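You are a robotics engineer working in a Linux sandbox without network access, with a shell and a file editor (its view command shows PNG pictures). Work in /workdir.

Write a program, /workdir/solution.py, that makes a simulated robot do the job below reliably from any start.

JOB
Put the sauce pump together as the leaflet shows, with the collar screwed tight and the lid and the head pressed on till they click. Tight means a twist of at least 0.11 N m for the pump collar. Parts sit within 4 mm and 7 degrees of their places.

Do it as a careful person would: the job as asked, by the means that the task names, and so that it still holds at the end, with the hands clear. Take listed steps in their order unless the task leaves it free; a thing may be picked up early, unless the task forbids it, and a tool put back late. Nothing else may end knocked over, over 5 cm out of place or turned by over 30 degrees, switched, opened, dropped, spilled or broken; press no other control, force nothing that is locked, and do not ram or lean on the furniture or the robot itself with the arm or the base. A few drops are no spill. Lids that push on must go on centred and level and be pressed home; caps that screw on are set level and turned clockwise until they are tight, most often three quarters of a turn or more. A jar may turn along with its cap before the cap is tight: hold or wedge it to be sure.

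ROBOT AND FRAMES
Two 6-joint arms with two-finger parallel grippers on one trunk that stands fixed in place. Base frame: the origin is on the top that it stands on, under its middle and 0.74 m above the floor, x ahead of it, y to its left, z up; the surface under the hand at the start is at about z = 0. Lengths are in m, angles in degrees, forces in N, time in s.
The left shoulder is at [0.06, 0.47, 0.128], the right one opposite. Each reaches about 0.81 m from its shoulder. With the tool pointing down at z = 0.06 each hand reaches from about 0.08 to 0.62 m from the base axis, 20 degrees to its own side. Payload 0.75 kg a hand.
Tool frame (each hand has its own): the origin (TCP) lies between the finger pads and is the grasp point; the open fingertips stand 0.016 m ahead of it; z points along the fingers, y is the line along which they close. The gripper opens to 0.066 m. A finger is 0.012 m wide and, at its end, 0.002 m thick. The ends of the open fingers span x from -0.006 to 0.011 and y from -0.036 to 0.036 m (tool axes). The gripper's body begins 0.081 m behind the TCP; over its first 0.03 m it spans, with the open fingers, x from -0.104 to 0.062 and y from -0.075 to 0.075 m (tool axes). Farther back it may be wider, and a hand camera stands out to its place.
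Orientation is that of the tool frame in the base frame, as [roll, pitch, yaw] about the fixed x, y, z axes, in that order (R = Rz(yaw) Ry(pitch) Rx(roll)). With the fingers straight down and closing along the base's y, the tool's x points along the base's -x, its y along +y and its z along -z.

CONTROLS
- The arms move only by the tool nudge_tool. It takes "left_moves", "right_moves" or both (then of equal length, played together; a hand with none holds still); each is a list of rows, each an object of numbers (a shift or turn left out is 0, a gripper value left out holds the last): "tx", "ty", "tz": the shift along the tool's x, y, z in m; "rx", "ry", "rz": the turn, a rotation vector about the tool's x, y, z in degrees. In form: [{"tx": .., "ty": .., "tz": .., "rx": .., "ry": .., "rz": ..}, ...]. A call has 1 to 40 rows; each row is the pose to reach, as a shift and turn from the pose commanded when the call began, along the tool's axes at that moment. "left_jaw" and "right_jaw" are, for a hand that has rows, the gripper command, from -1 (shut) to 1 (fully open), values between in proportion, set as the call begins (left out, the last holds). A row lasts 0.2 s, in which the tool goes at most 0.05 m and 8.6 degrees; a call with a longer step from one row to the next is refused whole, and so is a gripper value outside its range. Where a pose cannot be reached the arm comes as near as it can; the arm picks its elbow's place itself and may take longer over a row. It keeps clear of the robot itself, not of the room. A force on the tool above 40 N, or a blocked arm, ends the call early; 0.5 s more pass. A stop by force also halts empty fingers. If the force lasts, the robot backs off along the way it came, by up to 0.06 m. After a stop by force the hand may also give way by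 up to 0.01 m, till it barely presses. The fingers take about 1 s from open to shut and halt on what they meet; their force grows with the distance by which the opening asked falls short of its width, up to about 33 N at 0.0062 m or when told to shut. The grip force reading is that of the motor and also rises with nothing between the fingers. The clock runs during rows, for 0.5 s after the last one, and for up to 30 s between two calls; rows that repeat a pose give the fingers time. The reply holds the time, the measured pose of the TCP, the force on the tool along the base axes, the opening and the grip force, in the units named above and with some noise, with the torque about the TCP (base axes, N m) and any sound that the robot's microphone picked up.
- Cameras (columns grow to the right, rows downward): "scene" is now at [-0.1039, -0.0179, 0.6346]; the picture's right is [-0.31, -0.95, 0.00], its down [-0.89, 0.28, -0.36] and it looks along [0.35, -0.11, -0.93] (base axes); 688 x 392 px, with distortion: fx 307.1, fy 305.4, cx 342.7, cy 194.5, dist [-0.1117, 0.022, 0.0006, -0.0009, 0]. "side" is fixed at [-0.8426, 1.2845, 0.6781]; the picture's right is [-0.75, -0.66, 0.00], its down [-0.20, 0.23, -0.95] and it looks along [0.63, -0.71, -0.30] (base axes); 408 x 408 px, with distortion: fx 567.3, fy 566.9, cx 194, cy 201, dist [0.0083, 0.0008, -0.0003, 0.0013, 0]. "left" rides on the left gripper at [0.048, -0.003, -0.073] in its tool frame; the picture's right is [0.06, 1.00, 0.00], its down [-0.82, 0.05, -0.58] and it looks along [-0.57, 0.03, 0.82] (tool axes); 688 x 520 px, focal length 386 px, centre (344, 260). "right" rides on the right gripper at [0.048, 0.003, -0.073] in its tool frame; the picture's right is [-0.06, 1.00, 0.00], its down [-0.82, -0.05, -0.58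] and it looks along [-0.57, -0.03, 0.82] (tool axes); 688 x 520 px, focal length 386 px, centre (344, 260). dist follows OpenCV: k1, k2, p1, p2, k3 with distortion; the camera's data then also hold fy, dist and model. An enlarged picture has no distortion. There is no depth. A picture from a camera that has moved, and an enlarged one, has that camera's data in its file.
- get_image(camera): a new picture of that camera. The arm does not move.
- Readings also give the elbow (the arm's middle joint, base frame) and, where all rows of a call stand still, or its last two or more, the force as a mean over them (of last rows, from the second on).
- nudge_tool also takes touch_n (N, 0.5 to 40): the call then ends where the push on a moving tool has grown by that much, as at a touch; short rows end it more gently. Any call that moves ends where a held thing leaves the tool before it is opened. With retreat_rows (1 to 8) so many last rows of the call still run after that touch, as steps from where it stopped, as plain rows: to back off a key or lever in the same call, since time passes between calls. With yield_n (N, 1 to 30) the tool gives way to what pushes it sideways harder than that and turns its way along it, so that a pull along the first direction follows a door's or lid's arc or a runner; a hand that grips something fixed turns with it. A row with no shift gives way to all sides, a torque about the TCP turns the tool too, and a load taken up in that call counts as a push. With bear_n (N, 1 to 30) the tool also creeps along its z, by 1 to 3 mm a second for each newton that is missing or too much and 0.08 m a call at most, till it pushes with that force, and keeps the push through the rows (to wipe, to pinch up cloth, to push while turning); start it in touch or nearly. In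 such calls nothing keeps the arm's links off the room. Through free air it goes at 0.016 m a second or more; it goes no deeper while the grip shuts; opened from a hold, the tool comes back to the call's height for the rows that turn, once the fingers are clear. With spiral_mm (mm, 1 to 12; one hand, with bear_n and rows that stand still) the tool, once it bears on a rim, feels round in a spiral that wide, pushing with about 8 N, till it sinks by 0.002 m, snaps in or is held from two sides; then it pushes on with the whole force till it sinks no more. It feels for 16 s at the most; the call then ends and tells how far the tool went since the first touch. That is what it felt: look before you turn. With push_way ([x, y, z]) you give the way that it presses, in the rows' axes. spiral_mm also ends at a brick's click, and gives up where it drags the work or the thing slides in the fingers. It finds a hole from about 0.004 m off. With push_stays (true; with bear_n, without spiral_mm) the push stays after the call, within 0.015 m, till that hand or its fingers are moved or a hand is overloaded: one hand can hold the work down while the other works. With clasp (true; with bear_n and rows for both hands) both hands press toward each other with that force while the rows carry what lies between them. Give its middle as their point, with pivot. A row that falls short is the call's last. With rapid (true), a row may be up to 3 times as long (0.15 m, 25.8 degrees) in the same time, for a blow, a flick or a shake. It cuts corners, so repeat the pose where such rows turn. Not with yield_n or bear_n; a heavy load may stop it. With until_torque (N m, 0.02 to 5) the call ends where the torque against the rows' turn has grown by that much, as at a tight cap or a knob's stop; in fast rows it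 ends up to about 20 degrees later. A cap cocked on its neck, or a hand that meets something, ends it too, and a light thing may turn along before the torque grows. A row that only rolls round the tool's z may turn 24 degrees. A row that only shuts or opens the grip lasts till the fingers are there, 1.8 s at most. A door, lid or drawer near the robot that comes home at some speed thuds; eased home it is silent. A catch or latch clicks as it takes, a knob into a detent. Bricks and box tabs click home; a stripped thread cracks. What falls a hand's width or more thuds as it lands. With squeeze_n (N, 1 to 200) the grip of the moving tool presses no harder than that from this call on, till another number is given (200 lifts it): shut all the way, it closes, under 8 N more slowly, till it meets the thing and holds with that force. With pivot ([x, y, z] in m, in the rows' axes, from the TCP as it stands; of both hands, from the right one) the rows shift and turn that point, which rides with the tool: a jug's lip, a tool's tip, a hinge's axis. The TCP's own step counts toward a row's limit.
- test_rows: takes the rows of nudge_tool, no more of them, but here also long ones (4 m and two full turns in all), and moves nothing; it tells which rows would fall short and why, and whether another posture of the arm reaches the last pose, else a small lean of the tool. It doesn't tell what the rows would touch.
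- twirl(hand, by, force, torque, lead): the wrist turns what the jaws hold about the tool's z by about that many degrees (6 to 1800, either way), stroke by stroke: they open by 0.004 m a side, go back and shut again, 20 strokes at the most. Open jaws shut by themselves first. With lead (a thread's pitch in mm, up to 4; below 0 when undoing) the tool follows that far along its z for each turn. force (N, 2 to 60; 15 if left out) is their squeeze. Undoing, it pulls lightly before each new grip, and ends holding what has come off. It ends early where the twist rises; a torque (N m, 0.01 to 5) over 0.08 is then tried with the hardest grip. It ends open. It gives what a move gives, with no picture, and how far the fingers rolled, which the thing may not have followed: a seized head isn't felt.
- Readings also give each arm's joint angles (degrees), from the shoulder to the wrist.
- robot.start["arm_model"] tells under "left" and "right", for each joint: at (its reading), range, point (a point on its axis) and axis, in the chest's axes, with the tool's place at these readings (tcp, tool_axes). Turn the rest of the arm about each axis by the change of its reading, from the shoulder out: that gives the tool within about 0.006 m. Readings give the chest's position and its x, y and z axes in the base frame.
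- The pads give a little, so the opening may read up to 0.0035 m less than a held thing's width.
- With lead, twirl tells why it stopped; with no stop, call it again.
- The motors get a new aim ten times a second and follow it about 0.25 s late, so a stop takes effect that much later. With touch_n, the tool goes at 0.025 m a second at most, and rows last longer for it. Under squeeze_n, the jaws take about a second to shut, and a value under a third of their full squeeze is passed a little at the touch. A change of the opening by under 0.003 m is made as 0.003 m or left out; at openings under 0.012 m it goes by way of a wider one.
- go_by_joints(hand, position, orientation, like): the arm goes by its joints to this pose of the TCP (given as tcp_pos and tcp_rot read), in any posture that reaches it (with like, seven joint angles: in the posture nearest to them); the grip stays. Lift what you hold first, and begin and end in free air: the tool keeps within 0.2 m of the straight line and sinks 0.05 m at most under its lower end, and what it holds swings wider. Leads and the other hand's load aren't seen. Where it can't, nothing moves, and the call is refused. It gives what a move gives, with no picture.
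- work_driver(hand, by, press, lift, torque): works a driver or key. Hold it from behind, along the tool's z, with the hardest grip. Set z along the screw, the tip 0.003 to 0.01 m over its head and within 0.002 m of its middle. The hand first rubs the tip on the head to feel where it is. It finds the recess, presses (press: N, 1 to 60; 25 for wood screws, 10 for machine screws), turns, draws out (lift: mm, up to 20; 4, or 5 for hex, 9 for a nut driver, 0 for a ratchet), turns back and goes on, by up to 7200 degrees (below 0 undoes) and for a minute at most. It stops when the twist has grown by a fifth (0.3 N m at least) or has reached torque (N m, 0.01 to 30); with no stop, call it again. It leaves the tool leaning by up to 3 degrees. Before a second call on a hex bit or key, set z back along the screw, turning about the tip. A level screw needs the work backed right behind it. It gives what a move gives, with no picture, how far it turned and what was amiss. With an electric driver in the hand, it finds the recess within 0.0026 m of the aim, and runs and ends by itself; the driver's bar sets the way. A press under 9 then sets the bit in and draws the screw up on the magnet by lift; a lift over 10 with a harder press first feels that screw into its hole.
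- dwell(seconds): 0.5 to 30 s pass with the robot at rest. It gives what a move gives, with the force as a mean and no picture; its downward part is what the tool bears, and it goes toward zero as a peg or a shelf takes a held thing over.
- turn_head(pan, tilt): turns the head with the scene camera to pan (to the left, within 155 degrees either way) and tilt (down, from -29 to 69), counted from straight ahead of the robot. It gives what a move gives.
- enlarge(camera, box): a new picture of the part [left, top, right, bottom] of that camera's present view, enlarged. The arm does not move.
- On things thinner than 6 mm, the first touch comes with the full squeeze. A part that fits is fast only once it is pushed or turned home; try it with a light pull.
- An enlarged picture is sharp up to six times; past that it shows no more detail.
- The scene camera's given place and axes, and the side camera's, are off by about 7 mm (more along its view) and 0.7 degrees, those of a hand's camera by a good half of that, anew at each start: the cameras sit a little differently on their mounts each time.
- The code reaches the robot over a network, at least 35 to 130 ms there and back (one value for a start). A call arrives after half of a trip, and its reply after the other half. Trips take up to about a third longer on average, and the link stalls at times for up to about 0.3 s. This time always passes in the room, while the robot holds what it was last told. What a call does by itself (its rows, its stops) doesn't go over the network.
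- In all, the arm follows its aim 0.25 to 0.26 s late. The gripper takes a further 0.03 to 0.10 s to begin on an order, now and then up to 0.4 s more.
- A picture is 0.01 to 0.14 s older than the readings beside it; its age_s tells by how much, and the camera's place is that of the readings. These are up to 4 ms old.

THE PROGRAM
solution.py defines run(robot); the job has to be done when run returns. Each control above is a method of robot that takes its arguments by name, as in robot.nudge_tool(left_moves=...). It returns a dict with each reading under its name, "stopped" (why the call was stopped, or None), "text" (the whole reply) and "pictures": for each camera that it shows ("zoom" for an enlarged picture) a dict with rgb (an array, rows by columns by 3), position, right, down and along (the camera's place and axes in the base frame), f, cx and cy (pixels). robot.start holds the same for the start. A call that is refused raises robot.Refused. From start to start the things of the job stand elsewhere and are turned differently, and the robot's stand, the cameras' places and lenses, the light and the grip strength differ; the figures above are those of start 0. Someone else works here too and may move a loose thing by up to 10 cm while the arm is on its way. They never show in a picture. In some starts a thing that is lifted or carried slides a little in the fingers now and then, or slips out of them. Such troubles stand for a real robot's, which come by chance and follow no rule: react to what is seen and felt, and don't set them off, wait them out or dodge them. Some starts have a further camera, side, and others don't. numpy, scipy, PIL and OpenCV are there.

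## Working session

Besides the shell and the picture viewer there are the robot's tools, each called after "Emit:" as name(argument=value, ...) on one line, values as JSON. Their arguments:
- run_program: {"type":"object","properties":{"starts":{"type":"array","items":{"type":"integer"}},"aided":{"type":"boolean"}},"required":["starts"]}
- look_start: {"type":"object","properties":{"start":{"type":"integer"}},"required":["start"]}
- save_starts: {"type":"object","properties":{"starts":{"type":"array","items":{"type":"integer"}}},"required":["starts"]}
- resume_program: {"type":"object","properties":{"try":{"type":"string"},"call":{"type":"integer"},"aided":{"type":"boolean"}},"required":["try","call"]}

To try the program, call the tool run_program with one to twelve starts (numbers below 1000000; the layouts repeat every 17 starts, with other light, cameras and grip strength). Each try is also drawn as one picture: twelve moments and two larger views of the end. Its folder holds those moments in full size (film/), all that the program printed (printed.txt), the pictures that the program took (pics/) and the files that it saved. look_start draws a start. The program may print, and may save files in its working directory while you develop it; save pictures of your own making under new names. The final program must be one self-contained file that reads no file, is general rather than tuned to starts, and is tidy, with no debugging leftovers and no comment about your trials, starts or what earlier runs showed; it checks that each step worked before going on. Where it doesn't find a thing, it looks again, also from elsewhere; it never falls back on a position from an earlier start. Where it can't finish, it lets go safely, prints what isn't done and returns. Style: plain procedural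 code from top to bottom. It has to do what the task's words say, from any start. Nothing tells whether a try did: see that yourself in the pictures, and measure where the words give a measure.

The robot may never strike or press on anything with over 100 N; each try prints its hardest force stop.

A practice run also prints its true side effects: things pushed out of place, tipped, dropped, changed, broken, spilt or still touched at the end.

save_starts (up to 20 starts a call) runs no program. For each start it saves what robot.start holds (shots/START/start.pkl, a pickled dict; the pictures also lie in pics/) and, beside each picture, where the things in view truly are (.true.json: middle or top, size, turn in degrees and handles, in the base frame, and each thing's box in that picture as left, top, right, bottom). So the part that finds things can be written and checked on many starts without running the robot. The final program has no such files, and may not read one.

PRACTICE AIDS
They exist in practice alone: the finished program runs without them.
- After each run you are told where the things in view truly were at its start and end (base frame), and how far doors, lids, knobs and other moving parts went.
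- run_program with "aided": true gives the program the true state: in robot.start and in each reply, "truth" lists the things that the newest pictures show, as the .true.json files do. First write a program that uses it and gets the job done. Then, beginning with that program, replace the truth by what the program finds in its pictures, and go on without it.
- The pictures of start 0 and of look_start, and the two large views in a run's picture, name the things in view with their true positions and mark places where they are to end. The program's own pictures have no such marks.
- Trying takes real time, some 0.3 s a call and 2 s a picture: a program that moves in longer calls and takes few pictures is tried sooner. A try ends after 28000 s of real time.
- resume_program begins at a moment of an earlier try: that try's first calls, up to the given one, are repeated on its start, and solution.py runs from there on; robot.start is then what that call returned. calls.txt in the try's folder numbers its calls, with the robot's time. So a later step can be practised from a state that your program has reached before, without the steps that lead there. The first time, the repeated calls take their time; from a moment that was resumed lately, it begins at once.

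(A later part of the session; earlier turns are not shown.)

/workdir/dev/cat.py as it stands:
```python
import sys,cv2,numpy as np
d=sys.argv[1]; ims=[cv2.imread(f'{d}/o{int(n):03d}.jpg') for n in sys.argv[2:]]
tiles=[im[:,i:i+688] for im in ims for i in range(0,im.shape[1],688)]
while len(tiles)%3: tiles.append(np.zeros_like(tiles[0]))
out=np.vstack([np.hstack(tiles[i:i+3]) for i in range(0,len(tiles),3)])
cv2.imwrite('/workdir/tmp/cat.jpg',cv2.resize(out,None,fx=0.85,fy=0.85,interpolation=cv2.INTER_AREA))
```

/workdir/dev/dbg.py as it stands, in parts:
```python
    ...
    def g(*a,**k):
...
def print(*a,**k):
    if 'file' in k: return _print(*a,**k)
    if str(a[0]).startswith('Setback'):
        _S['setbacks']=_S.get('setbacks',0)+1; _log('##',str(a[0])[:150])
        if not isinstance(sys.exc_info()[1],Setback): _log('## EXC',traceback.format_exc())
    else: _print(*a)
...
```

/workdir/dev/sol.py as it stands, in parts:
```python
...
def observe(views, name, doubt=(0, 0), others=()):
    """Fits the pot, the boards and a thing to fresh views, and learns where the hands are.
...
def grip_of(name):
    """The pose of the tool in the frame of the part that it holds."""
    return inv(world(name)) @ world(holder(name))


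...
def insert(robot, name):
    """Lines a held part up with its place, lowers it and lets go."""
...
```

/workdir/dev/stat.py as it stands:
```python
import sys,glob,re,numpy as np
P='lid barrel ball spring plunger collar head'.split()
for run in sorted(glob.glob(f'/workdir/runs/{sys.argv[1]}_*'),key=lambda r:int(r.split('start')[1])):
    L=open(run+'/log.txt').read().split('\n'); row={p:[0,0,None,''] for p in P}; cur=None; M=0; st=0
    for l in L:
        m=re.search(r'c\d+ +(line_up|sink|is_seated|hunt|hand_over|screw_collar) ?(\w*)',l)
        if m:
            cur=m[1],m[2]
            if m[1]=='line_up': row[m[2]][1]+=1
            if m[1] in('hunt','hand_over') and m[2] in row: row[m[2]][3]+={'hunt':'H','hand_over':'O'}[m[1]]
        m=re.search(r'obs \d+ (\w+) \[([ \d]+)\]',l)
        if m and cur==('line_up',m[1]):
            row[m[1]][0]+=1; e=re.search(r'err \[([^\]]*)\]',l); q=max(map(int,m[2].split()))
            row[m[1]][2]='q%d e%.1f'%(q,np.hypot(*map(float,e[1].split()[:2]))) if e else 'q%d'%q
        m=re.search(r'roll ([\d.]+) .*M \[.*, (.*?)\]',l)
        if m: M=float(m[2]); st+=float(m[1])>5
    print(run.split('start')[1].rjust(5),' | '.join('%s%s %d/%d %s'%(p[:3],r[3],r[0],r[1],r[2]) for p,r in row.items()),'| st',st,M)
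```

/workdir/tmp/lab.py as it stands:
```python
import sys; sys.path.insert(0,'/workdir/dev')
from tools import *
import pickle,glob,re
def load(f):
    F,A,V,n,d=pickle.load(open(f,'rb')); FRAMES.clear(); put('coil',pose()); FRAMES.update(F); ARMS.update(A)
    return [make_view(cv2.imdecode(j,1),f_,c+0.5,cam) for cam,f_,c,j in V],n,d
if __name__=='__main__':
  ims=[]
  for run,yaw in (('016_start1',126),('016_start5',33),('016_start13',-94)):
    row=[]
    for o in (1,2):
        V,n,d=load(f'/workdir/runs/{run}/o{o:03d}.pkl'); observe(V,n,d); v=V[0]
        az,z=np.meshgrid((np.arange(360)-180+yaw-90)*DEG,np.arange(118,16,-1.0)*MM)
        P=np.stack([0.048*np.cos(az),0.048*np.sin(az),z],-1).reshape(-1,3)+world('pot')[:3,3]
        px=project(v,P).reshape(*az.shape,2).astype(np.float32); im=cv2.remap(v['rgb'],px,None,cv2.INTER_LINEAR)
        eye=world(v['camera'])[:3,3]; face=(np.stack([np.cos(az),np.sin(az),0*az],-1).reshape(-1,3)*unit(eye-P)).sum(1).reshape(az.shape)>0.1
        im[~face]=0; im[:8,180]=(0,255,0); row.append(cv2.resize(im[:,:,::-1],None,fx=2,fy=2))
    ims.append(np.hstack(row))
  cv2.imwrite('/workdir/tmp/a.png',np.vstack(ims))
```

Emit:
run_program(starts=[165,169,170,171,172,174,176,178,179,180,181,184], aided=true)

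```text
start 165: the program ran to its end; ended at 847 s after 526 calls; force stops 0; side effects: none; picture: runs/027_start165/film.png
truly, at the start (base frame, m): sauce pot middle [0.181, -0.034, 0.059], turned -16.0 degrees; pump barrel middle [0.329, -0.16, 0.073], turned -22.0 degrees; valve ball middle [0.168, -0.207, 0.015], turned -169.0 degrees; pump spring middle [0.276, -0.175, 0.046], turned 58.0 degrees; pump plunger middle [0.185, -0.271, 0.058], turned -93.0 degrees; pot lid middle [0.323, 0.141, 0.028], turned 8.0 degrees; pump collar middle [0.27, 0.264, 0.023], turned -128.0 degrees; pump head middle [0.186, 0.128, 0.024], turned -90.0 degrees; sauce pump leaflet middle [0.495, -0.03, 0.133], turned -90.0 degrees; sauce pump cap board middle [0.255, 0.17, 0.009], turned -90.0 degrees; sauce pump works board middle [0.237, -0.233, 0.017], turned -93.0 degrees
truly, at the end (base frame, m): sauce pot middle [0.181, -0.034, 0.059], turned -16.0 degrees; pump barrel middle [0.181, -0.033, 0.094], turned 9.0 degrees; valve ball middle [0.181, -0.034, 0.041], turned -157.0 degrees; pump spring middle [0.18, -0.034, 0.089], turned -50.0 degrees; pump plunger middle [0.181, -0.034, 0.176], turned 54.0 degrees; pot lid middle [0.181, -0.034, 0.124], turned -23.0 degrees; pump collar middle [0.181, -0.034, 0.148], turned 27.0 degrees; pump head middle [0.175, -0.058, 0.227], turned -16.0 degrees; sauce pump works board middle [0.238, -0.233, 0.017], turned -93.0 degrees; sauce pump cap board middle [0.255, 0.171, 0.009], turned -90.0 degrees; label feeder middle [0.226, 0.64, 0.038], turned -90.0 degrees; sauce pump leaflet middle [0.495, -0.03, 0.133], turned -90.0 degrees
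The sauce pump is put together.
real 2323 s, setbacks 0

start 169: the program ran to its end; ended at 886 s after 534 calls; force stops 0; side effects: none; picture: runs/027_start169/film.png
truly, at the start (base frame, m): sauce pot middle [0.274, -0.058, 0.059], turned -88.0 degrees; pump barrel middle [0.361, -0.169, 0.073], turned -59.0 degrees; valve ball middle [0.337, -0.223, 0.015], turned -73.0 degrees; pump spring middle [0.417, -0.349, 0.01], turned 1.0 degrees; pump plunger middle [0.29, -0.27, 0.058], turned -90.0 degrees; pot lid middle [0.357, 0.223, 0.028], turned 89.0 degrees; pump collar middle [0.217, 0.248, 0.023], turned 151.0 degrees; pump head middle [0.332, 0.105, 0.017], turned -162.0 degrees; sauce pump works board middle [0.34, -0.23, 0.017], turned -90.0 degrees; sauce pump cap board middle [0.351, 0.176, 0.009], turned -93.0 degrees; sauce pump leaflet middle [0.597, 0.075, 0.133], turned -92.0 degrees
truly, at the end (base frame, m): sauce pot middle [0.274, -0.058, 0.059], turned -88.0 degrees; pump barrel middle [0.274, -0.058, 0.094], turned -48.0 degrees; pump spring middle [0.274, -0.058, 0.089], turned 79.0 degrees; pump plunger middle [0.275, -0.058, 0.176], turned 148.0 degrees; pot lid middle [0.274, -0.058, 0.124], turned 58.0 degrees; pump collar middle [0.274, -0.058, 0.148], turned -162.0 degrees; pump head middle [0.25, -0.058, 0.228], turned -89.0 degrees; sauce pump works board middle [0.34, -0.23, 0.017], turned -90.0 degrees; sauce pump cap board middle [0.351, 0.176, 0.009], turned -93.0 degrees; label feeder middle [0.326, 0.64, 0.038], turned -90.0 degrees
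The sauce pump is put together.
real 2257 s, setbacks 0

start 170: the program ran to its end; ended at 933 s after 564 calls; force stops 0; side effects: none; picture: runs/027_start170/film.png
truly, at the start (base frame, m): sauce pot middle [0.213, -0.044, 0.059], turned -116.0 degrees; pump barrel middle [0.28, -0.217, 0.073], turned -38.0 degrees; pump spring middle [0.083, -0.262, 0.01], turned -89.0 degrees; pump plunger middle [0.19, -0.27, 0.058], turned -90.0 degrees; pot lid middle [0.354, 0.262, 0.025], turned 166.0 degrees; pump collar middle [0.214, 0.135, 0.026], turned -112.0 degrees; pump head middle [0.081, 0.163, 0.016], turned -26.0 degrees; label feeder middle [0.226, 0.64, 0.038], turned -90.0 degrees; sauce pump works board middle [0.24, -0.23, 0.017], turned -90.0 degrees; sauce pump cap board middle [0.255, 0.17, 0.009], turned -90.0 degrees; sauce pump leaflet middle [0.503, -0.043, 0.133], turned -89.0 degrees
truly, at the end (base frame, m): sauce pot middle [0.213, -0.044, 0.059], turned -116.0 degrees; pump barrel middle [0.212, -0.044, 0.094], turned -12.0 degrees; pump spring middle [0.212, -0.043, 0.089], turned 49.0 degrees; pump plunger middle [0.212, -0.044, 0.176], turned 42.0 degrees; pot lid middle [0.213, -0.044, 0.124], turned -108.0 degrees; pump collar middle [0.213, -0.044, 0.148], turned -99.0 degrees; pump head middle [0.189, -0.033, 0.227], turned -115.0 degrees; sauce pump works board middle [0.24, -0.231, 0.017], turned -90.0 degrees; sauce pump cap board middle [0.255, 0.17, 0.009], turned -90.0 degrees; label feeder middle [0.226, 0.64, 0.038], turned -90.0 degrees; sauce pump leaflet middle [0.503, -0.043, 0.133], turned -89.0 degrees
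The sauce pump is put together.
real 2344 s, setbacks 1

start 171: the program ran to its end; ended at 947 s after 582 calls; force stops 0; side effects: none; picture: runs/027_start171/film.png
truly, at the start (base frame, m): sauce pot middle [0.205, -0.033, 0.059], turned 126.0 degrees; pump barrel middle [0.33, -0.182, 0.073], turned 55.0 degrees; valve ball middle [0.238, -0.274, 0.015], turned 43.0 degrees; pump spring middle [0.273, -0.284, 0.046], turned -174.0 degrees; pump plunger middle [0.196, -0.282, 0.058], turned -81.0 degrees; pot lid middle [0.316, 0.193, 0.028], turned 73.0 degrees; pump collar middle [0.133, 0.21, 0.026], turned 162.0 degrees; pump head middle [0.147, 0.126, 0.024], turned -111.0 degrees; label feeder middle [0.226, 0.64, 0.038], turned -90.0 degrees; sauce pump works board middle [0.239, -0.234, 0.017], turned -81.0 degrees; sauce pump cap board middle [0.255, 0.17, 0.009], turned -90.0 degrees
truly, at the end (base frame, m): sauce pot middle [0.205, -0.034, 0.059], turned 126.0 degrees; pump barrel middle [0.205, -0.034, 0.094], turned 83.0 degrees; pump spring middle [0.204, -0.033, 0.089], turned -162.0 degrees; pump plunger middle [0.204, -0.033, 0.176], turned 68.0 degrees; pot lid middle [0.205, -0.034, 0.124], turned 41.0 degrees; pump collar middle [0.205, -0.034, 0.148], turned -122.0 degrees; pump head middle [0.224, -0.019, 0.228], turned 128.0 degrees; sauce pump works board middle [0.24, -0.235, 0.017], turned -81.0 degrees; sauce pump cap board middle [0.255, 0.17, 0.009], turned -90.0 degrees; label feeder middle [0.226, 0.64, 0.038], turned -90.0 degrees
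The sauce pump is put together.
real 2371 s, setbacks 1

start 172: the program ran to its end; ended at 885 s after 515 calls; force stops 0; side effects: none; picture: runs/027_start172/film.png
truly, at the start (base frame, m): sauce pot middle [0.183, -0.05, 0.059], turned -68.0 degrees; pump barrel middle [0.209, -0.176, 0.073], turned 159.0 degrees; valve ball middle [0.342, -0.293, 0.015], turned 113.0 degrees; pump spring middle [0.213, -0.348, 0.01], turned -178.0 degrees; pump plunger middle [0.19, -0.27, 0.058], turned -90.0 degrees; pot lid middle [0.298, 0.118, 0.028], turned 106.0 degrees; pump collar middle [0.163, 0.265, 0.023], turned 131.0 degrees; pump head middle [0.087, 0.176, 0.013], turned -131.0 degrees; sauce pump leaflet middle [0.502, -0.021, 0.133], turned -91.0 degrees; sauce pump cap board middle [0.255, 0.17, 0.009], turned -90.0 degrees; sauce pump works board middle [0.24, -0.23, 0.017], turned -90.0 degrees
truly, at the end (base frame, m): sauce pot middle [0.183, -0.05, 0.059], turned -68.0 degrees; pump barrel middle [0.183, -0.049, 0.094], turned 174.0 degrees; pump spring middle [0.183, -0.05, 0.089], turned -102.0 degrees; pump plunger middle [0.183, -0.05, 0.176], turned 60.0 degrees; pot lid middle [0.183, -0.05, 0.124], turned -120.0 degrees; pump collar middle [0.183, -0.05, 0.148], turned -59.0 degrees; pump head middle [0.16, -0.059, 0.227], turned -69.0 degrees; sauce pump works board middle [0.24, -0.229, 0.017], turned -90.0 degrees; sauce pump cap board middle [0.255, 0.17, 0.009], turned -90.0 degrees; label feeder middle [0.226, 0.64, 0.038], turned -90.0 degrees
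The sauce pump is put together.
real 2258 s, setbacks 0

start 174: the program ran to its end; ended at 870 s after 555 calls; force stops 0; side effects: none; picture: runs/027_start174/film.png
truly, at the start (base frame, m): sauce pot middle [0.262, -0.002, 0.059], turned 104.0 degrees; pump barrel middle [0.275, -0.115, 0.032], turned 25.0 degrees; valve ball middle [0.172, -0.319, 0.015], turned 6.0 degrees; pump spring middle [0.369, -0.119, 0.01], turned 153.0 degrees; pump plunger middle [0.203, -0.303, 0.058], turned -85.0 degrees; pot lid middle [0.315, 0.17, 0.028], turned -90.0 degrees; pump collar middle [0.117, 0.206, 0.023], turned 130.0 degrees; pump head middle [0.185, 0.128, 0.024], turned -90.0 degrees; sauce pump works board middle [0.249, -0.258, 0.017], turned -85.0 degrees; label feeder middle [0.226, 0.64, 0.038], turned -90.0 degrees; sauce pump leaflet middle [0.501, -0.107, 0.133], turned -92.0 degrees; sauce pump cap board middle [0.255, 0.17, 0.009], turned -90.0 degrees
truly, at the end (base frame, m): sauce pot middle [0.264, -0.003, 0.059], turned 104.0 degrees; pump barrel middle [0.264, -0.003, 0.094], turned 37.0 degrees; pump plunger middle [0.263, -0.003, 0.176], turned 151.0 degrees; pot lid middle [0.264, -0.003, 0.124], turned -122.0 degrees; pump collar middle [0.264, -0.003, 0.148], turned -132.0 degrees; pump head middle [0.287, 0.002, 0.228], turned 103.0 degrees; sauce pump works board middle [0.248, -0.259, 0.017], turned -85.0 degrees; sauce pump cap board middle [0.255, 0.17, 0.009], turned -90.0 degrees; label feeder middle [0.226, 0.64, 0.038], turned -90.0 degrees; sauce pump leaflet middle [0.501, -0.107, 0.133], turned -92.0 degrees
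The sauce pump is put together.
real 2245 s, setbacks 2

start 176: the program ran to its end; ended at 803 s after 497 calls; force stops 0; side effects: none; picture: runs/027_start176/film.png
truly, at the start (base frame, m): sauce pot middle [0.219, -0.021, 0.059], turned -135.0 degrees; pump barrel middle [0.352, -0.196, 0.073], turned -164.0 degrees; valve ball middle [0.157, -0.317, 0.015], turned -111.0 degrees; pump spring middle [0.24, -0.316, 0.046], turned -35.0 degrees; pump plunger middle [0.204, -0.297, 0.058], turned -97.0 degrees; pot lid middle [0.293, 0.164, 0.028], turned -34.0 degrees; pump collar middle [0.161, 0.258, 0.024], turned 22.0 degrees; pump head middle [0.125, 0.142, 0.024], turned -108.0 degrees; sauce pump works board middle [0.259, -0.263, 0.017], turned -97.0 degrees; label feeder middle [0.226, 0.64, 0.038], turned -90.0 degrees; sauce pump leaflet middle [0.502, -0.031, 0.133], turned -90.0 degrees; sauce pump cap board middle [0.255, 0.17, 0.009], turned -90.0 degrees
truly, at the end (base frame, m): sauce pot middle [0.219, -0.021, 0.059], turned -135.0 degrees; pump barrel middle [0.218, -0.021, 0.094], turned -135.0 degrees; pump spring middle [0.218, -0.021, 0.089], turned -158.0 degrees; pump plunger middle [0.218, -0.02, 0.176], turned 69.0 degrees; pot lid middle [0.219, -0.021, 0.124], turned -64.0 degrees; pump collar middle [0.219, -0.021, 0.148], turned -100.0 degrees; pump head middle [0.201, -0.001, 0.228], turned -135.0 degrees; sauce pump works board middle [0.259, -0.263, 0.017], turned -97.0 degrees; sauce pump cap board middle [0.255, 0.17, 0.009], turned -90.0 degrees; label feeder middle [0.226, 0.64, 0.038], turned -90.0 degrees
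The sauce pump is put together.
real 2190 s, setbacks 0

start 178: the program ran to its end; ended at 842 s after 505 calls; force stops 0; side effects: none; picture: runs/027_start178/film.png
truly, at the start (base frame, m): sauce pot middle [0.166, -0.043, 0.059], turned -171.0 degrees; pump barrel middle [0.318, -0.284, 0.073], turned -44.0 degrees; valve ball middle [0.233, -0.163, 0.015], turned 172.0 degrees; pump spring middle [0.295, -0.104, 0.01], turned -174.0 degrees; pump plunger middle [0.173, -0.26, 0.058], turned -94.0 degrees; pot lid middle [0.285, 0.228, 0.028], turned 10.0 degrees; pump collar middle [0.153, 0.258, 0.023], turned -44.0 degrees; pump head middle [0.128, 0.162, 0.024], turned -69.0 degrees; sauce pump leaflet middle [0.503, -0.015, 0.133], turned -89.0 degrees; sauce pump cap board middle [0.251, 0.156, 0.009], turned -95.0 degrees; sauce pump works board middle [0.226, -0.223, 0.017], turned -94.0 degrees
truly, at the end (base frame, m): sauce pot middle [0.166, -0.043, 0.059], turned -172.0 degrees; pump barrel middle [0.166, -0.043, 0.094], turned -1.0 degrees; valve ball middle [0.166, -0.044, 0.041], turned 168.0 degrees; pump spring middle [0.166, -0.043, 0.089], turned 51.0 degrees; pump plunger middle [0.166, -0.042, 0.176], turned 53.0 degrees; pot lid middle [0.166, -0.043, 0.124], turned -128.0 degrees; pump collar middle [0.166, -0.043, 0.148], turned -169.0 degrees; pump head middle [0.162, -0.017, 0.228], turned -173.0 degrees; sauce pump works board middle [0.226, -0.224, 0.017], turned -94.0 degrees; sauce pump cap board middle [0.251, 0.156, 0.009], turned -95.0 degrees; label feeder middle [0.226, 0.64, 0.038], turned -90.0 degrees
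The sauce pump is put together.
real 2253 s, setbacks 0

start 179: the program ran to its end; ended at 897 s after 531 calls; force stops 0; side effects: none; picture: runs/027_start179/film.png
truly, at the start (base frame, m): sauce pot middle [0.184, -0.05, 0.059], turned 75.0 degrees; pump barrel middle [0.371, -0.384, 0.016], turned 20.0 degrees; valve ball middle [0.09, -0.221, 0.007], turned 25.0 degrees; pump spring middle [0.152, -0.174, 0.046], turned -57.0 degrees; pump plunger middle [0.19, -0.27, 0.058], turned -90.0 degrees; pot lid middle [0.315, 0.17, 0.028], turned -90.0 degrees; pump collar middle [0.137, 0.207, 0.026], turned -62.0 degrees; pump head middle [0.126, 0.116, 0.024], turned -79.0 degrees; label feeder middle [0.226, 0.64, 0.038], turned -90.0 degrees; sauce pump works board middle [0.24, -0.23, 0.017], turned -90.0 degrees; sauce pump cap board middle [0.255, 0.17, 0.009], turned -90.0 degrees; sauce pump leaflet middle [0.497, -0.049, 0.133], turned -90.0 degrees
truly, at the end (base frame, m): sauce pot middle [0.184, -0.05, 0.059], turned 75.0 degrees; pump barrel middle [0.184, -0.05, 0.094], turned 143.0 degrees; pump spring middle [0.184, -0.05, 0.089], turned 80.0 degrees; pump plunger middle [0.184, -0.05, 0.176], turned 59.0 degrees; pot lid middle [0.184, -0.05, 0.124], turned 28.0 degrees; pump collar middle [0.184, -0.05, 0.148], turned -41.0 degrees; pump head middle [0.208, -0.056, 0.227], turned 76.0 degrees; sauce pump works board middle [0.24, -0.23, 0.017], turned -90.0 degrees; sauce pump cap board middle [0.255, 0.17, 0.009], turned -90.0 degrees; label feeder middle [0.226, 0.64, 0.038], turned -90.0 degrees; sauce pump leaflet middle [0.497, -0.049, 0.133], turned -90.0 degrees
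The sauce pump is put together.
real 2289 s, setbacks 1

start 180: the program ran to its end; ended at 867 s after 521 calls; force stops 0; side effects: none; picture: runs/027_start180/film.png
truly, at the start (base frame, m): sauce pot middle [0.227, -0.056, 0.059], turned -15.0 degrees; pump barrel middle [0.313, -0.304, 0.073], turned 114.0 degrees; pump spring middle [0.153, -0.232, 0.046], turned 146.0 degrees; pump plunger middle [0.179, -0.286, 0.058], turned -92.0 degrees; pot lid middle [0.311, 0.203, 0.028], turned 12.0 degrees; pump collar middle [0.354, 0.079, 0.024], turned -19.0 degrees; pump head middle [0.265, 0.038, 0.016], turned -59.0 degrees; sauce pump leaflet middle [0.495, -0.03, 0.133], turned -90.0 degrees; sauce pump cap board middle [0.255, 0.17, 0.009], turned -90.0 degrees; sauce pump works board middle [0.23, -0.248, 0.017], turned -92.0 degrees
truly, at the end (base frame, m): sauce pot middle [0.227, -0.056, 0.059], turned -15.0 degrees; pump barrel middle [0.227, -0.056, 0.094], turned 158.0 degrees; pump spring middle [0.227, -0.056, 0.089], turned -87.0 degrees; pump plunger middle [0.227, -0.056, 0.176], turned 146.0 degrees; pot lid middle [0.227, -0.056, 0.124], turned 128.0 degrees; pump collar middle [0.227, -0.056, 0.148], turned -44.0 degrees; pump head middle [0.221, -0.08, 0.228], turned -14.0 degrees; sauce pump works board middle [0.231, -0.248, 0.017], turned -92.0 degrees; sauce pump cap board middle [0.255, 0.17, 0.009], turned -90.0 degrees; label feeder middle [0.226, 0.64, 0.038], turned -90.0 degrees; sauce pump leaflet middle [0.495, -0.03, 0.133], turned -90.0 degrees
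The sauce pump is put together.
real 2331 s, setbacks 0

start 181: the program ran to its end; ended at 905 s after 561 calls; force stops 0; side effects: none; picture: runs/027_start181/film.png
truly, at the start (base frame, m): sauce pot middle [0.259, -0.029, 0.059], turned 170.0 degrees; pump barrel middle [0.325, -0.204, 0.073], turned 106.0 degrees; valve ball middle [0.123, -0.2, 0.015], turned 38.0 degrees; pump spring middle [0.182, -0.114, 0.01], turned 26.0 degrees; pump plunger middle [0.194, -0.273, 0.058], turned -79.0 degrees; pot lid middle [0.303, 0.246, 0.028], turned 110.0 degrees; pump collar middle [0.173, 0.246, 0.026], turned 86.0 degrees; pump head middle [0.06, 0.155, 0.016], turned -8.0 degrees; sauce pump leaflet middle [0.503, 0.005, 0.133], turned -89.0 degrees; sauce pump cap board middle [0.255, 0.17, 0.009], turned -90.0 degrees; sauce pump works board middle [0.236, -0.224, 0.017], turned -79.0 degrees
truly, at the end (base frame, m): sauce pot middle [0.259, -0.03, 0.059], turned 170.0 degrees; pump barrel middle [0.259, -0.03, 0.094], turned 80.0 degrees; valve ball middle [0.259, -0.029, 0.041], turned 35.0 degrees; pump spring middle [0.259, -0.031, 0.089], turned -136.0 degrees; pump plunger middle [0.259, -0.029, 0.176], turned 145.0 degrees; pot lid middle [0.259, -0.03, 0.124], turned -54.0 degrees; pump collar middle [0.259, -0.03, 0.148], turned 107.0 degrees; pump head middle [0.263, -0.005, 0.227], turned 169.0 degrees; sauce pump works board middle [0.236, -0.225, 0.017], turned -79.0 degrees; sauce pump cap board middle [0.255, 0.17, 0.009], turned -90.0 degrees; label feeder middle [0.226, 0.64, 0.038], turned -90.0 degrees
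The sauce pump is put together.
real 2324 s, setbacks 1

start 184: the program ran to its end; ended at 849 s after 504 calls; force stops 0; side effects: none; picture: runs/027_start184/film.png
truly, at the start (base frame, m): sauce pot middle [0.181, -0.052, 0.059], turned -4.0 degrees; pump barrel middle [0.137, -0.206, 0.073], turned 117.0 degrees; valve ball middle [0.005, -0.272, 0.007], turned -119.0 degrees; pump spring middle [0.373, -0.353, 0.01], turned -175.0 degrees; pump plunger middle [0.19, -0.27, 0.058], turned -90.0 degrees; pot lid middle [0.305, 0.195, 0.028], turned 16.0 degrees; pump collar middle [0.189, 0.211, 0.026], turned -87.0 degrees; pump head middle [0.098, 0.221, 0.018], turned -98.0 degrees; label feeder middle [0.226, 0.64, 0.038], turned -90.0 degrees; sauce pump works board middle [0.24, -0.23, 0.017], turned -90.0 degrees; sauce pump cap board middle [0.251, 0.172, 0.009], turned -87.0 degrees
truly, at the end (base frame, m): sauce pot middle [0.181, -0.052, 0.059], turned -4.0 degrees; pump barrel middle [0.181, -0.052, 0.094], turned 55.0 degrees; pump spring middle [0.181, -0.051, 0.089], turned 122.0 degrees; pump plunger middle [0.181, -0.052, 0.176], turned 57.0 degrees; pot lid middle [0.181, -0.052, 0.124], turned -149.0 degrees; pump collar middle [0.181, -0.052, 0.148], turned -97.0 degrees; pump head middle [0.179, -0.076, 0.229], turned -4.0 degrees; sauce pump works board middle [0.24, -0.23, 0.017], turned -90.0 degrees; sauce pump cap board middle [0.251, 0.172, 0.009], turned -87.0 degrees; label feeder middle [0.226, 0.64, 0.038], turned -90.0 degrees
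The sauce pump is put together.
real 2258 s, setbacks 0
```

```bash
cd /workdir; for d in runs/027_start*; do echo -n "$(grep FINAL $d/log.txt | grep -o "\(ball\|spring\) [^;]*;" | grep -o "0\.0[0-9]*\]" | tr '\n' ' ')| "; done; echo; for f in runs/027_start*/log.txt; do grep -q "##" $f && echo "== $f" && grep -B4 "##" $f | cut -c1-190; done; python3 dev/stat.py 027
```

```text
0.041] 0.089] | 0.041] 0.089] | 0.089] 0.041] | 0.041] 0.089] | 0.041] 0.089] | 0.041] 0.089] | 0.041] 0.089] | 0.041] 0.089] | 0.041] 0.089] | 0.089] 0.041] | 0.041] 0.089] | 0.041] 0.089] | 
== runs/027_start170/log.txt
 315/ 841 c215     settle right [ 0.   0.  53.9] 0.0 -> [-0.2  2.7  2.3] 0.1 in 1
 315/ 847 c216    obs 41 spring [67] pot [0] | spring [ 0.  -0.5  0.8] 0.6 | right [-0.2 -0.2  0.5] 0.1 err [-2.7  1.   1.8]
 315/ 847 c216   insert spring
 322/ 861 c217       TEXT nudge_tool ['stopped in row 16 (right hand): the held thing left the tool; the commanded pose is now the measured one'] stopped in row 16 (right hand): the held thi
 322/ 861 c217  ## Setback: the right arm was stopped: stopped in row 16 (right hand): the held thing left the tool; the commanded pose is now the measured one
== runs/027_start171/log.txt
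 459/1327 c305    drive right n2 push 0 want [ 21.5 -63.8   3.8] short [-0.5 -0.1 -4.9] F [4.0, 6.5, 2.0] w 19.5 q [ 55. -14. 112.  32.  55. -15.]
 459/1339 c308    obs 47 plunger [61 70 69] pot [20 57 46] | plunger [-1.1  0.4  2.9] 0.1 | left [-1.6 -1.8  1.6] 0.5 | right [ 0.  -1.3 -1.8] 0.6 | pot [-0.8 -1.9  0. ] 0.0 err [0.3 3.3 4.2
 459/1339 c308    -> is_seated False cpu 5.0
 459/1339 c308   SEAT plunger False [-0.4  2.4  2.9] [ 0.1  0.1 -0. ]
 459/1339 c308  ## Setback: the plunger does not sit in its place
== runs/027_start174/log.txt
 176/ 440 c132       truth pot [0.263, -0.003, 0.059] yaw 104.0 tilt 0
 176/ 440 c132       truth barrel [0.264, -0.003, 0.094] yaw 40.0 tilt 0
 176/ 440 c132       truth lid [0.263, -0.003, 0.124] yaw -121.0 tilt 0
 176/ 440 c132       TEXT nudge_tool ['stopped in row 5 (right hand): the held thing left the tool; the commanded pose is now the measured one'] stopped in row 5 (right hand): the held thing
 176/ 440 c132  ## Setback: the right arm was stopped: stopped in row 5 (right hand): the held thing left the tool; the commanded pose is now the measured one
--
 309/ 808 c225     settle right [ 0.  0. 53.] 0.0 -> [ 0.5 -0.8 -2.9] 0.5 in 2
 309/ 815 c226    obs 30 spring [53] pot [65] | spring [ 0.7  0.8 -1.6] 0.6 | right [-0.   0.3 -1.2] 0.1 | pot [ 0.  -0.2  0. ] 0.0 err [-2.9 -2.8  0.7]
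 309/ 815 c226   insert spring
 313/ 826 c227       TEXT nudge_tool ['stopped in row 9 (right hand): the held thing left the tool; the commanded pose is now the measured one'] stopped in row 9 (right hand): the held thing
 313/ 826 c227  ## Setback: the right arm was stopped: stopped in row 9 (right hand): the held thing left the tool; the commanded pose is now the measured one
== runs/027_start179/log.txt
  35/  87 c31       truth lid [0.263, 0.179, 0.029] yaw -90.0 tilt 0
  35/  87 c31    drive left n1 push 0 want [  39.9 -210.4 -206.8] short [ 1.  -0.2  9.2] F [-6.4, 8.9, 0.0] w 66.0 q [-49.  25.  84.  -1.  87.  -4.]
  35/  89 c32       truth lid [0.24, 0.183, 0.028] yaw -90.0 tilt 0
  35/  90 c32    obs 3 lid [9] pot [0] | left [ 2.2  0.1 -0.1] 0.7 err [ 78.2 -13.4   0.3]
  35/  90 c32  ## Setback: the lid is not where it was
== runs/027_start181/log.txt
 122/ 237 c92     obs 11 barrel [67 64] pot [72 69] | barrel [-0.1 -0.1  0.3] 0.1 | right [-0.4  0.  -0.7] 0.1 | pot [0. 0. 0.] 0.0 err [-0.7 -0.7  0.8]
 122/ 237 c92     settle right [-0.2 -0.6  1.3] 0.1 -> [-0.2 -0.6  1.3] 0.1 in 0
 124/ 240 c93        truth barrel [0.325, -0.205, 0.073] yaw 113.0 tilt 0
 124/ 240 c93     jaws {'right_jaw': -1.0, 'squeeze_n': 200} 0.0477 0.0348
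 124/ 240 c93  ## Setback: the fingers did not close on the barrel
  165 lid 3/1 q79 e0.3 | bar 3/1 q77 e0.5 | bal 3/1 q89 e0.7 | spr 3/1 q59 e0.1 | plu 3/1 q71 e0.4 | col 3/1 q70 e0.8 | hea 3/1 q78 | st 9 0.41
  169 lid 3/1 q83 e0.6 | bar 3/1 q85 e1.1 | bal 3/1 q68 e0.2 | spr 3/1 q55 e0.4 | plu 3/1 q78 e0.2 | col 3/1 q75 e0.1 | heaO 3/1 q77 | st 8 0.52
  170 lid 3/1 q77 e0.5 | bar 3/1 q86 e0.2 | balH 3/1 q82 e0.5 | spr 3/1 q57 e0.4 | plu 3/1 q75 e0.6 | col 3/1 q78 e0.8 | heaO 3/1 q79 | st 9 0.4
  171 lid 3/1 q78 e0.2 | bar 3/1 q87 e0.4 | bal 3/1 q92 e0.3 | spr 4/1 q59 e0.5 | plu 6/2 q75 e0.7 | col 3/1 q72 e1.1 | hea 3/1 q77 | st 8 0.44
  172 lid 3/1 q82 e0.9 | bar 3/1 q85 e0.9 | bal 3/1 q74 e0.8 | spr 2/1 q60 e0.9 | plu 3/1 q78 e0.4 | col 3/1 q76 e0.9 | hea 3/1 q83 | st 9 0.39
  174 lid 3/1 q77 e0.4 | bar 3/1 q92 e0.9 | bal 3/1 q81 e0.7 | spr 3/1 q64 e0.5 | plu 3/1 q77 e0.8 | col 3/1 q75 e3.2 | hea 3/1 q83 | st 8 0.43
  176 lid 3/1 q76 e0.7 | bar 3/1 q87 e0.2 | bal 3/1 q67 e0.5 | spr 3/1 q66 e0.1 | plu 3/1 q69 e0.4 | col 3/1 q73 e1.9 | hea 3/1 q85 | st 8 0.39
  178 lid 3/1 q85 e1.2 | bar 3/1 q83 e0.4 | bal 3/1 q86 e0.9 | spr 3/1 q59 e0.7 | plu 3/1 q76 e1.1 | col 3/1 q74 e0.1 | hea 3/1 q83 | st 8 0.44
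  179 lid 3/1 q77 e0.0 | bar 3/1 q88 e0.6 | bal 3/1 q79 e0.8 | spr 3/1 q57 e0.3 | plu 3/1 q76 e0.6 | col 3/1 q72 e0.6 | hea 3/1 q67 | st 9 0.39
  180 lid 3/1 q76 e0.0 | bar 3/1 q90 e0.8 | bal 3/1 q78 e0.3 | spr 2/1 q59 e0.2 | plu 3/1 q75 e0.1 | col 3/1 q75 e2.1 | heaO 3/1 q79 | st 8 0.41
  181 lid 3/1 q72 e1.4 | bar 3/1 q87 e0.3 | bal 3/1 q75 e0.5 | spr 3/1 q61 e0.6 | plu 2/1 q73 e0.8 | col 3/1 q78 e2.2 | heaO 3/1 q79 | st 9 0.4
  184 lid 3/1 q78 e0.6 | bar 3/1 q85 e0.5 | bal 3/1 q87 e0.7 | spr 3/1 q57 e0.9 | plu 2/1 q74 e0.1 | col 3/1 q71 e0.6 | hea 3/1 q76 | st 9 0.42
```

```bash
cd /workdir && dev/lg 027_start174 112 134 | cut -c1-210; dev/lg 027_start171 296 330 | cut -c1-210 | head -50; python3 dev/cat.py runs/027_start171 46 47
```

```text
c112 obs 16 barrel [73 92 84] pot [0 72 68] | barrel [-0.2 0.1 -0.2] 0.0 | left [0. -0.1 -0.1] 0.1 | right [-0.2 0.1 -0.3] 0.1 | pot [-0.2 -0. 0. ] 0.0 err [0.5 -0.7 0. ]
c112 sink barrel 0.007
c116 obs 17 barrel [73 78 92] pot [0 73 70] | barrel [-0.3 -0.1 -0.8] 0.0 | left [0.1 0.1 -0. ] 0.1 | right [-0.3 -0.1 -0.8] 0.1 | pot [-0.2 0. 0. ] 0.0 err [0.5 -0.2 0.1
c116 sink barrel 0.027
c120 obs 18 barrel [73 75 84] pot [0 75 72] | barrel [-0.4 0.1 0.6] 0.2 | left [-0.1 -0. -0.1] 0.1 | right [-0.4 0. 0.3] 0.1 | pot [0. -0. 0.] 0.0 err [0.5 -0.6 0.4]
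c120 sink barrel 0.047
c124 obs 19 barrel [74 73 72] pot [0 74 70] | barrel [-0.5 0.1 0.1] 0.1 | left [-0.2 -0. -0.3] 0.1 | right [-0.4 0.1 0.1] 0.1 | pot [0.1 -0.1 0. ] 0.0 err [0.6 -0.7 0.7]
c124 sink barrel 0.067
c128 obs 20 barrel [66 70 71] pot [74 74 71] | barrel [0.1 -0.3 -0.1] 0.0 | left [-0.1 -0.1 0.1] 0.1 | right [-0.3 0.3 1. ] 0.4 | pot [0.1 -0.2 0. ] 0.0 err [0.4 -0.4 0.6
c128 sink barrel 0.087
c130 truth barrel [0.263, -0.001, 0.095] yaw 59.0 tilt 3
c131 truth pot [0.265, -0.012, 0.068] yaw 104.0 tilt 9
c131 truth barrel [0.267, -0.018, 0.103] yaw 45.0 tilt 10
c131 truth lid [0.268, -0.022, 0.132] yaw -120.0 tilt 9
c131 is_seated barrel
c132 truth pot [0.263, -0.003, 0.059] yaw 104.0 tilt 0
c132 truth barrel [0.264, -0.003, 0.094] yaw 40.0 tilt 0
c132 truth lid [0.263, -0.003, 0.124] yaw -121.0 tilt 0
c132 TEXT nudge_tool ['stopped in row 5 (right hand): the held thing left the tool
c132 ## Setback: the right arm was stopped: stopped in row 5 (right hand): the held thing left the tool
c132 recover
c133 install barrel
c133 survey
c134 drive left n1 push 0 want [-10.5 264.2 45.8] short [0.3 -1.3 -3.6] F [5.9, -2.4, 4.8] w 46.9 q [-25. -22. 100. 0. 100. 0.]
c297 obs 45 plunger [71 64 66] pot [83 71 76] | plunger [-0.2 0.1 0.3] 0.1 | left [0. -0.1 0. ] 0.1 | right [-0.1 0.1 0.2] 0.1 | pot [-0. 0. 0.] 0.0 err [0.2 -0.3 0.9]
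c297 sink plunger 0.020
c301 obs 46 plunger [68 68 67] pot [85 72 76] | plunger [-0.1 -0.2 -0.1] 0.1 | left [-0. 0. -0.2] 0.1 | right [-0.1 -0.2 0. ] 0.1 | pot [-0. -0. 0.] 0.0 err [0.1 0.1 1.2]
c301 sink plunger 0.033
c304 is_seated plunger
c305 drive right n2 push 0 want [21.5 -63.8 3.8] short [-0.5 -0.1 -4.9] F [4.0, 6.5, 2.0] w 19.5 q [55. -14. 112. 32. 55. -15.]
c308 obs 47 plunger [61 70 69] pot [20 57 46] | plunger [-1.1 0.4 2.9] 0.1 | left [-1.6 -1.8 1.6] 0.5 | right [0. -1.3 -1.8] 0.6 | pot [-0.8 -1.9 0. ] 0.0 err [0.3 3.3 4.
c308 -> is_seated False cpu 5.0
c308 SEAT plunger False [-0.4 2.4 2.9] [0.1 0.1 -0. ]
c308 ## Setback: the plunger does not sit in its place
c308 recover
c309 install plunger
c309 survey
c310 drive left n1 push 0 want [55.7 286.7 28.3] short [0.6 3.1 0.9] F [4.9, -3.0, 4.7] w 48.1 q [-25. -22. 100. 0. 100. 0.]
c311 drive right n2 push 0 want [77.6 -255. 44. ] short [3.2 3. 0.1] F [0.0, 0.4, -5.4] w 19.5 q [25. -22. 100. 0. 100. 0.]
c320 fetch plunger
c321 drive right n1 push 0 want [-87.1 328. -44.5] short [-2.2 -0.4 3.7] F [-2.2, -9.8, -4.1] w 19.5 q [73. 7. 79. 0. 79. -2.]
c322 obs 48 plunger [70] pot [69] | plunger [1.7 -0.5 -0.9] 0.9 | right [2.3 3.9 0.3] 0.4 | pot [-0.1 -0.1 0. ] 0.0 err [0.6 -0. 3.3]
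c322 close_on right plunger 1251
c325 settle right [-1.5 -3.6 -6.7] 1.1 -> [1.1 -0.6 0.7] 0.7 in 2
c326 settle right [3.2 8.6 -34. ] 0.7 -> [0.7 0.3 -1. ] 0.3 in 1
c327 obs 49 plunger [72 70] pot [69 68] | plunger [0.3 0.8 -1.5] 0.6 | right [-0.4 0.1 0.2] 0.3 | pot [0. -0. 0.] 0.0 err [0.9 0.8 1.8]
c328 settle right [1.4 1.2 -2.6] 0.4 -> [0.2 -0.5 -0.7] 0.5 in 1
c329 lift plunger
c330 settle right [0. 0. 52.5] 0.0 -> [1.2 2. 4.7] 0.3 in 1
```

View /workdir/tmp/cat.jpg

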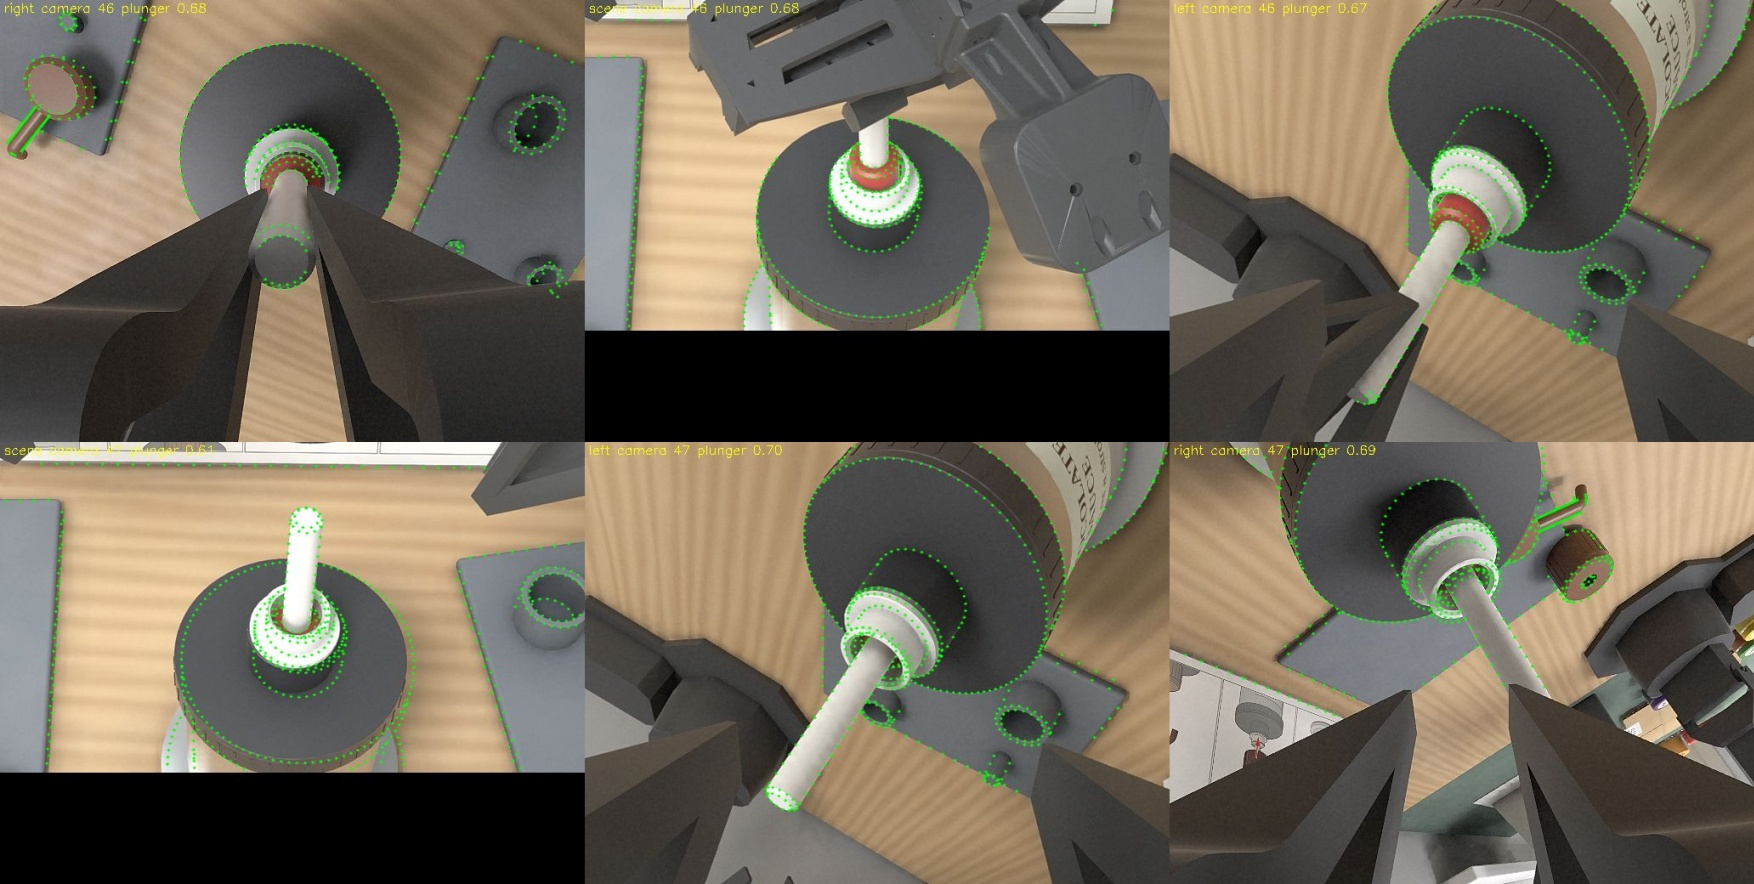

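```bash
cd /workdir && for f in runs/02[1-7]_start*/log.txt; do echo -n "$(echo $f | cut -c6-18 | sed 's/_start/_/;s/\/.*//') $(grep "sink barrel" $f | tail -1 | awk '{print $NF}') $(grep -c "truth pot.*tilt [2-9]" $f); "; done; echo; grep -n "jaws" runs/027_start174/log.txt | sed -n 4,8p; python3 dev/cat.py runs/027_start174 20; cat > tmp/r1.py <<'E'
import sys; sys.path.insert(0,'tmp')
from lab import *
for k in range(5):
    V,n,d=load('runs/027_start171/o047.pkl'); Q=observe(V,n,*d); print(Q['pot'].round(2),Q[n].round(2))
V,n,d=load('runs/027_start174/o020.pkl'); g=grip_of('barrel'); print(g.round(3))
E
python3 tmp/r1.py
```

```text
021_0 0.115 0; 021_11 0.115 0; 021_12 0.115 0; 021_14 0.115 0; 021_15 0.115 0; 021_16 0.115 0; 021_2 0.115 0; 021_3 0.115 0; 021_4 0.088 0; 021_6 0.115 0; 021_7 0.115 0; 021_8 0.115 0; 022_18 0.115 0; 022_22 0.090 0; 022_26 0.115 0; 022_27 0.115 0; 023_30 0.115 0; 023_35 0.115 0; 023_39 0.115 1; 023_43 0.115 0; 024_52 0.115 0; 024_55 0.088 0; 024_56 0.115 0; 024_57 0.115 0; 025_102 0.115 0; 025_103 0.115 0; 025_104 0.115 0; 025_105 0.115 0; 025_106 0.088 0; 025_107 0.115 0; 025_108 0.115 0; 025_109 0.115 0; 025_110 0.115 0; 025_111 0.115 0; 025_112 0.115 0; 025_113 0.115 0; 026_114 0.115 0; 026_115 0.115 0; 026_116 0.115 0; 026_117 0.115 0; 026_118 0.115 0; 026_119 0.115 0; 026_123 0.086 0; 026_126 0.115 0; 026_133 0.115 0; 026_134 0.115 0; 026_139 0.115 0; 026_152 0.115 0; 027_165 0.115 0; 027_169 0.115 0; 027_170 0.115 0; 027_171 0.115 0; 027_172 0.115 0; 027_174 0.087 1; 027_176 0.115 0; 027_178 0.115 0; 027_179 0.115 0; 027_180 0.115 0; 027_181 0.115 0; 027_184 0.115 0; 
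70: 114/ 237 c91     jaws {'right_jaw': 0.33} 0.0469 0.044
75: 121/ 247 c96     jaws {'right_jaw': -1.0, 'squeeze_n': 200} 0.0469 0.0246
98: 171/ 433 c130    jaws {'right_jaw': 0.02} 0.0469 0.0341
127: 218/ 565 c163     jaws {'right_jaw': -0.15} 0.0469 0.0286
132: 237/ 607 c176     jaws {'right_jaw': -1.0, 'squeeze_n': 12} 0.0469 0.0119
[0.55 0.57 0.62] [0.61 0.7  0.71]
[0.43 0.57 0.29] [0.61 0.7  0.69]
[0.55 0.57 0.62] [0.61 0.7  0.71]
[0.56 0.59 0.15] [0.61 0.7  0.69]
[0.55 0.57 0.62] [0.6  0.7  0.72]
[[ 0.01 -0.26  0.97  0.  ]
 [-0.    0.97  0.26  0.  ]
 [-1.   -0.01  0.01  0.1 ]
 [ 0.    0.    0.    1.  ]]
```

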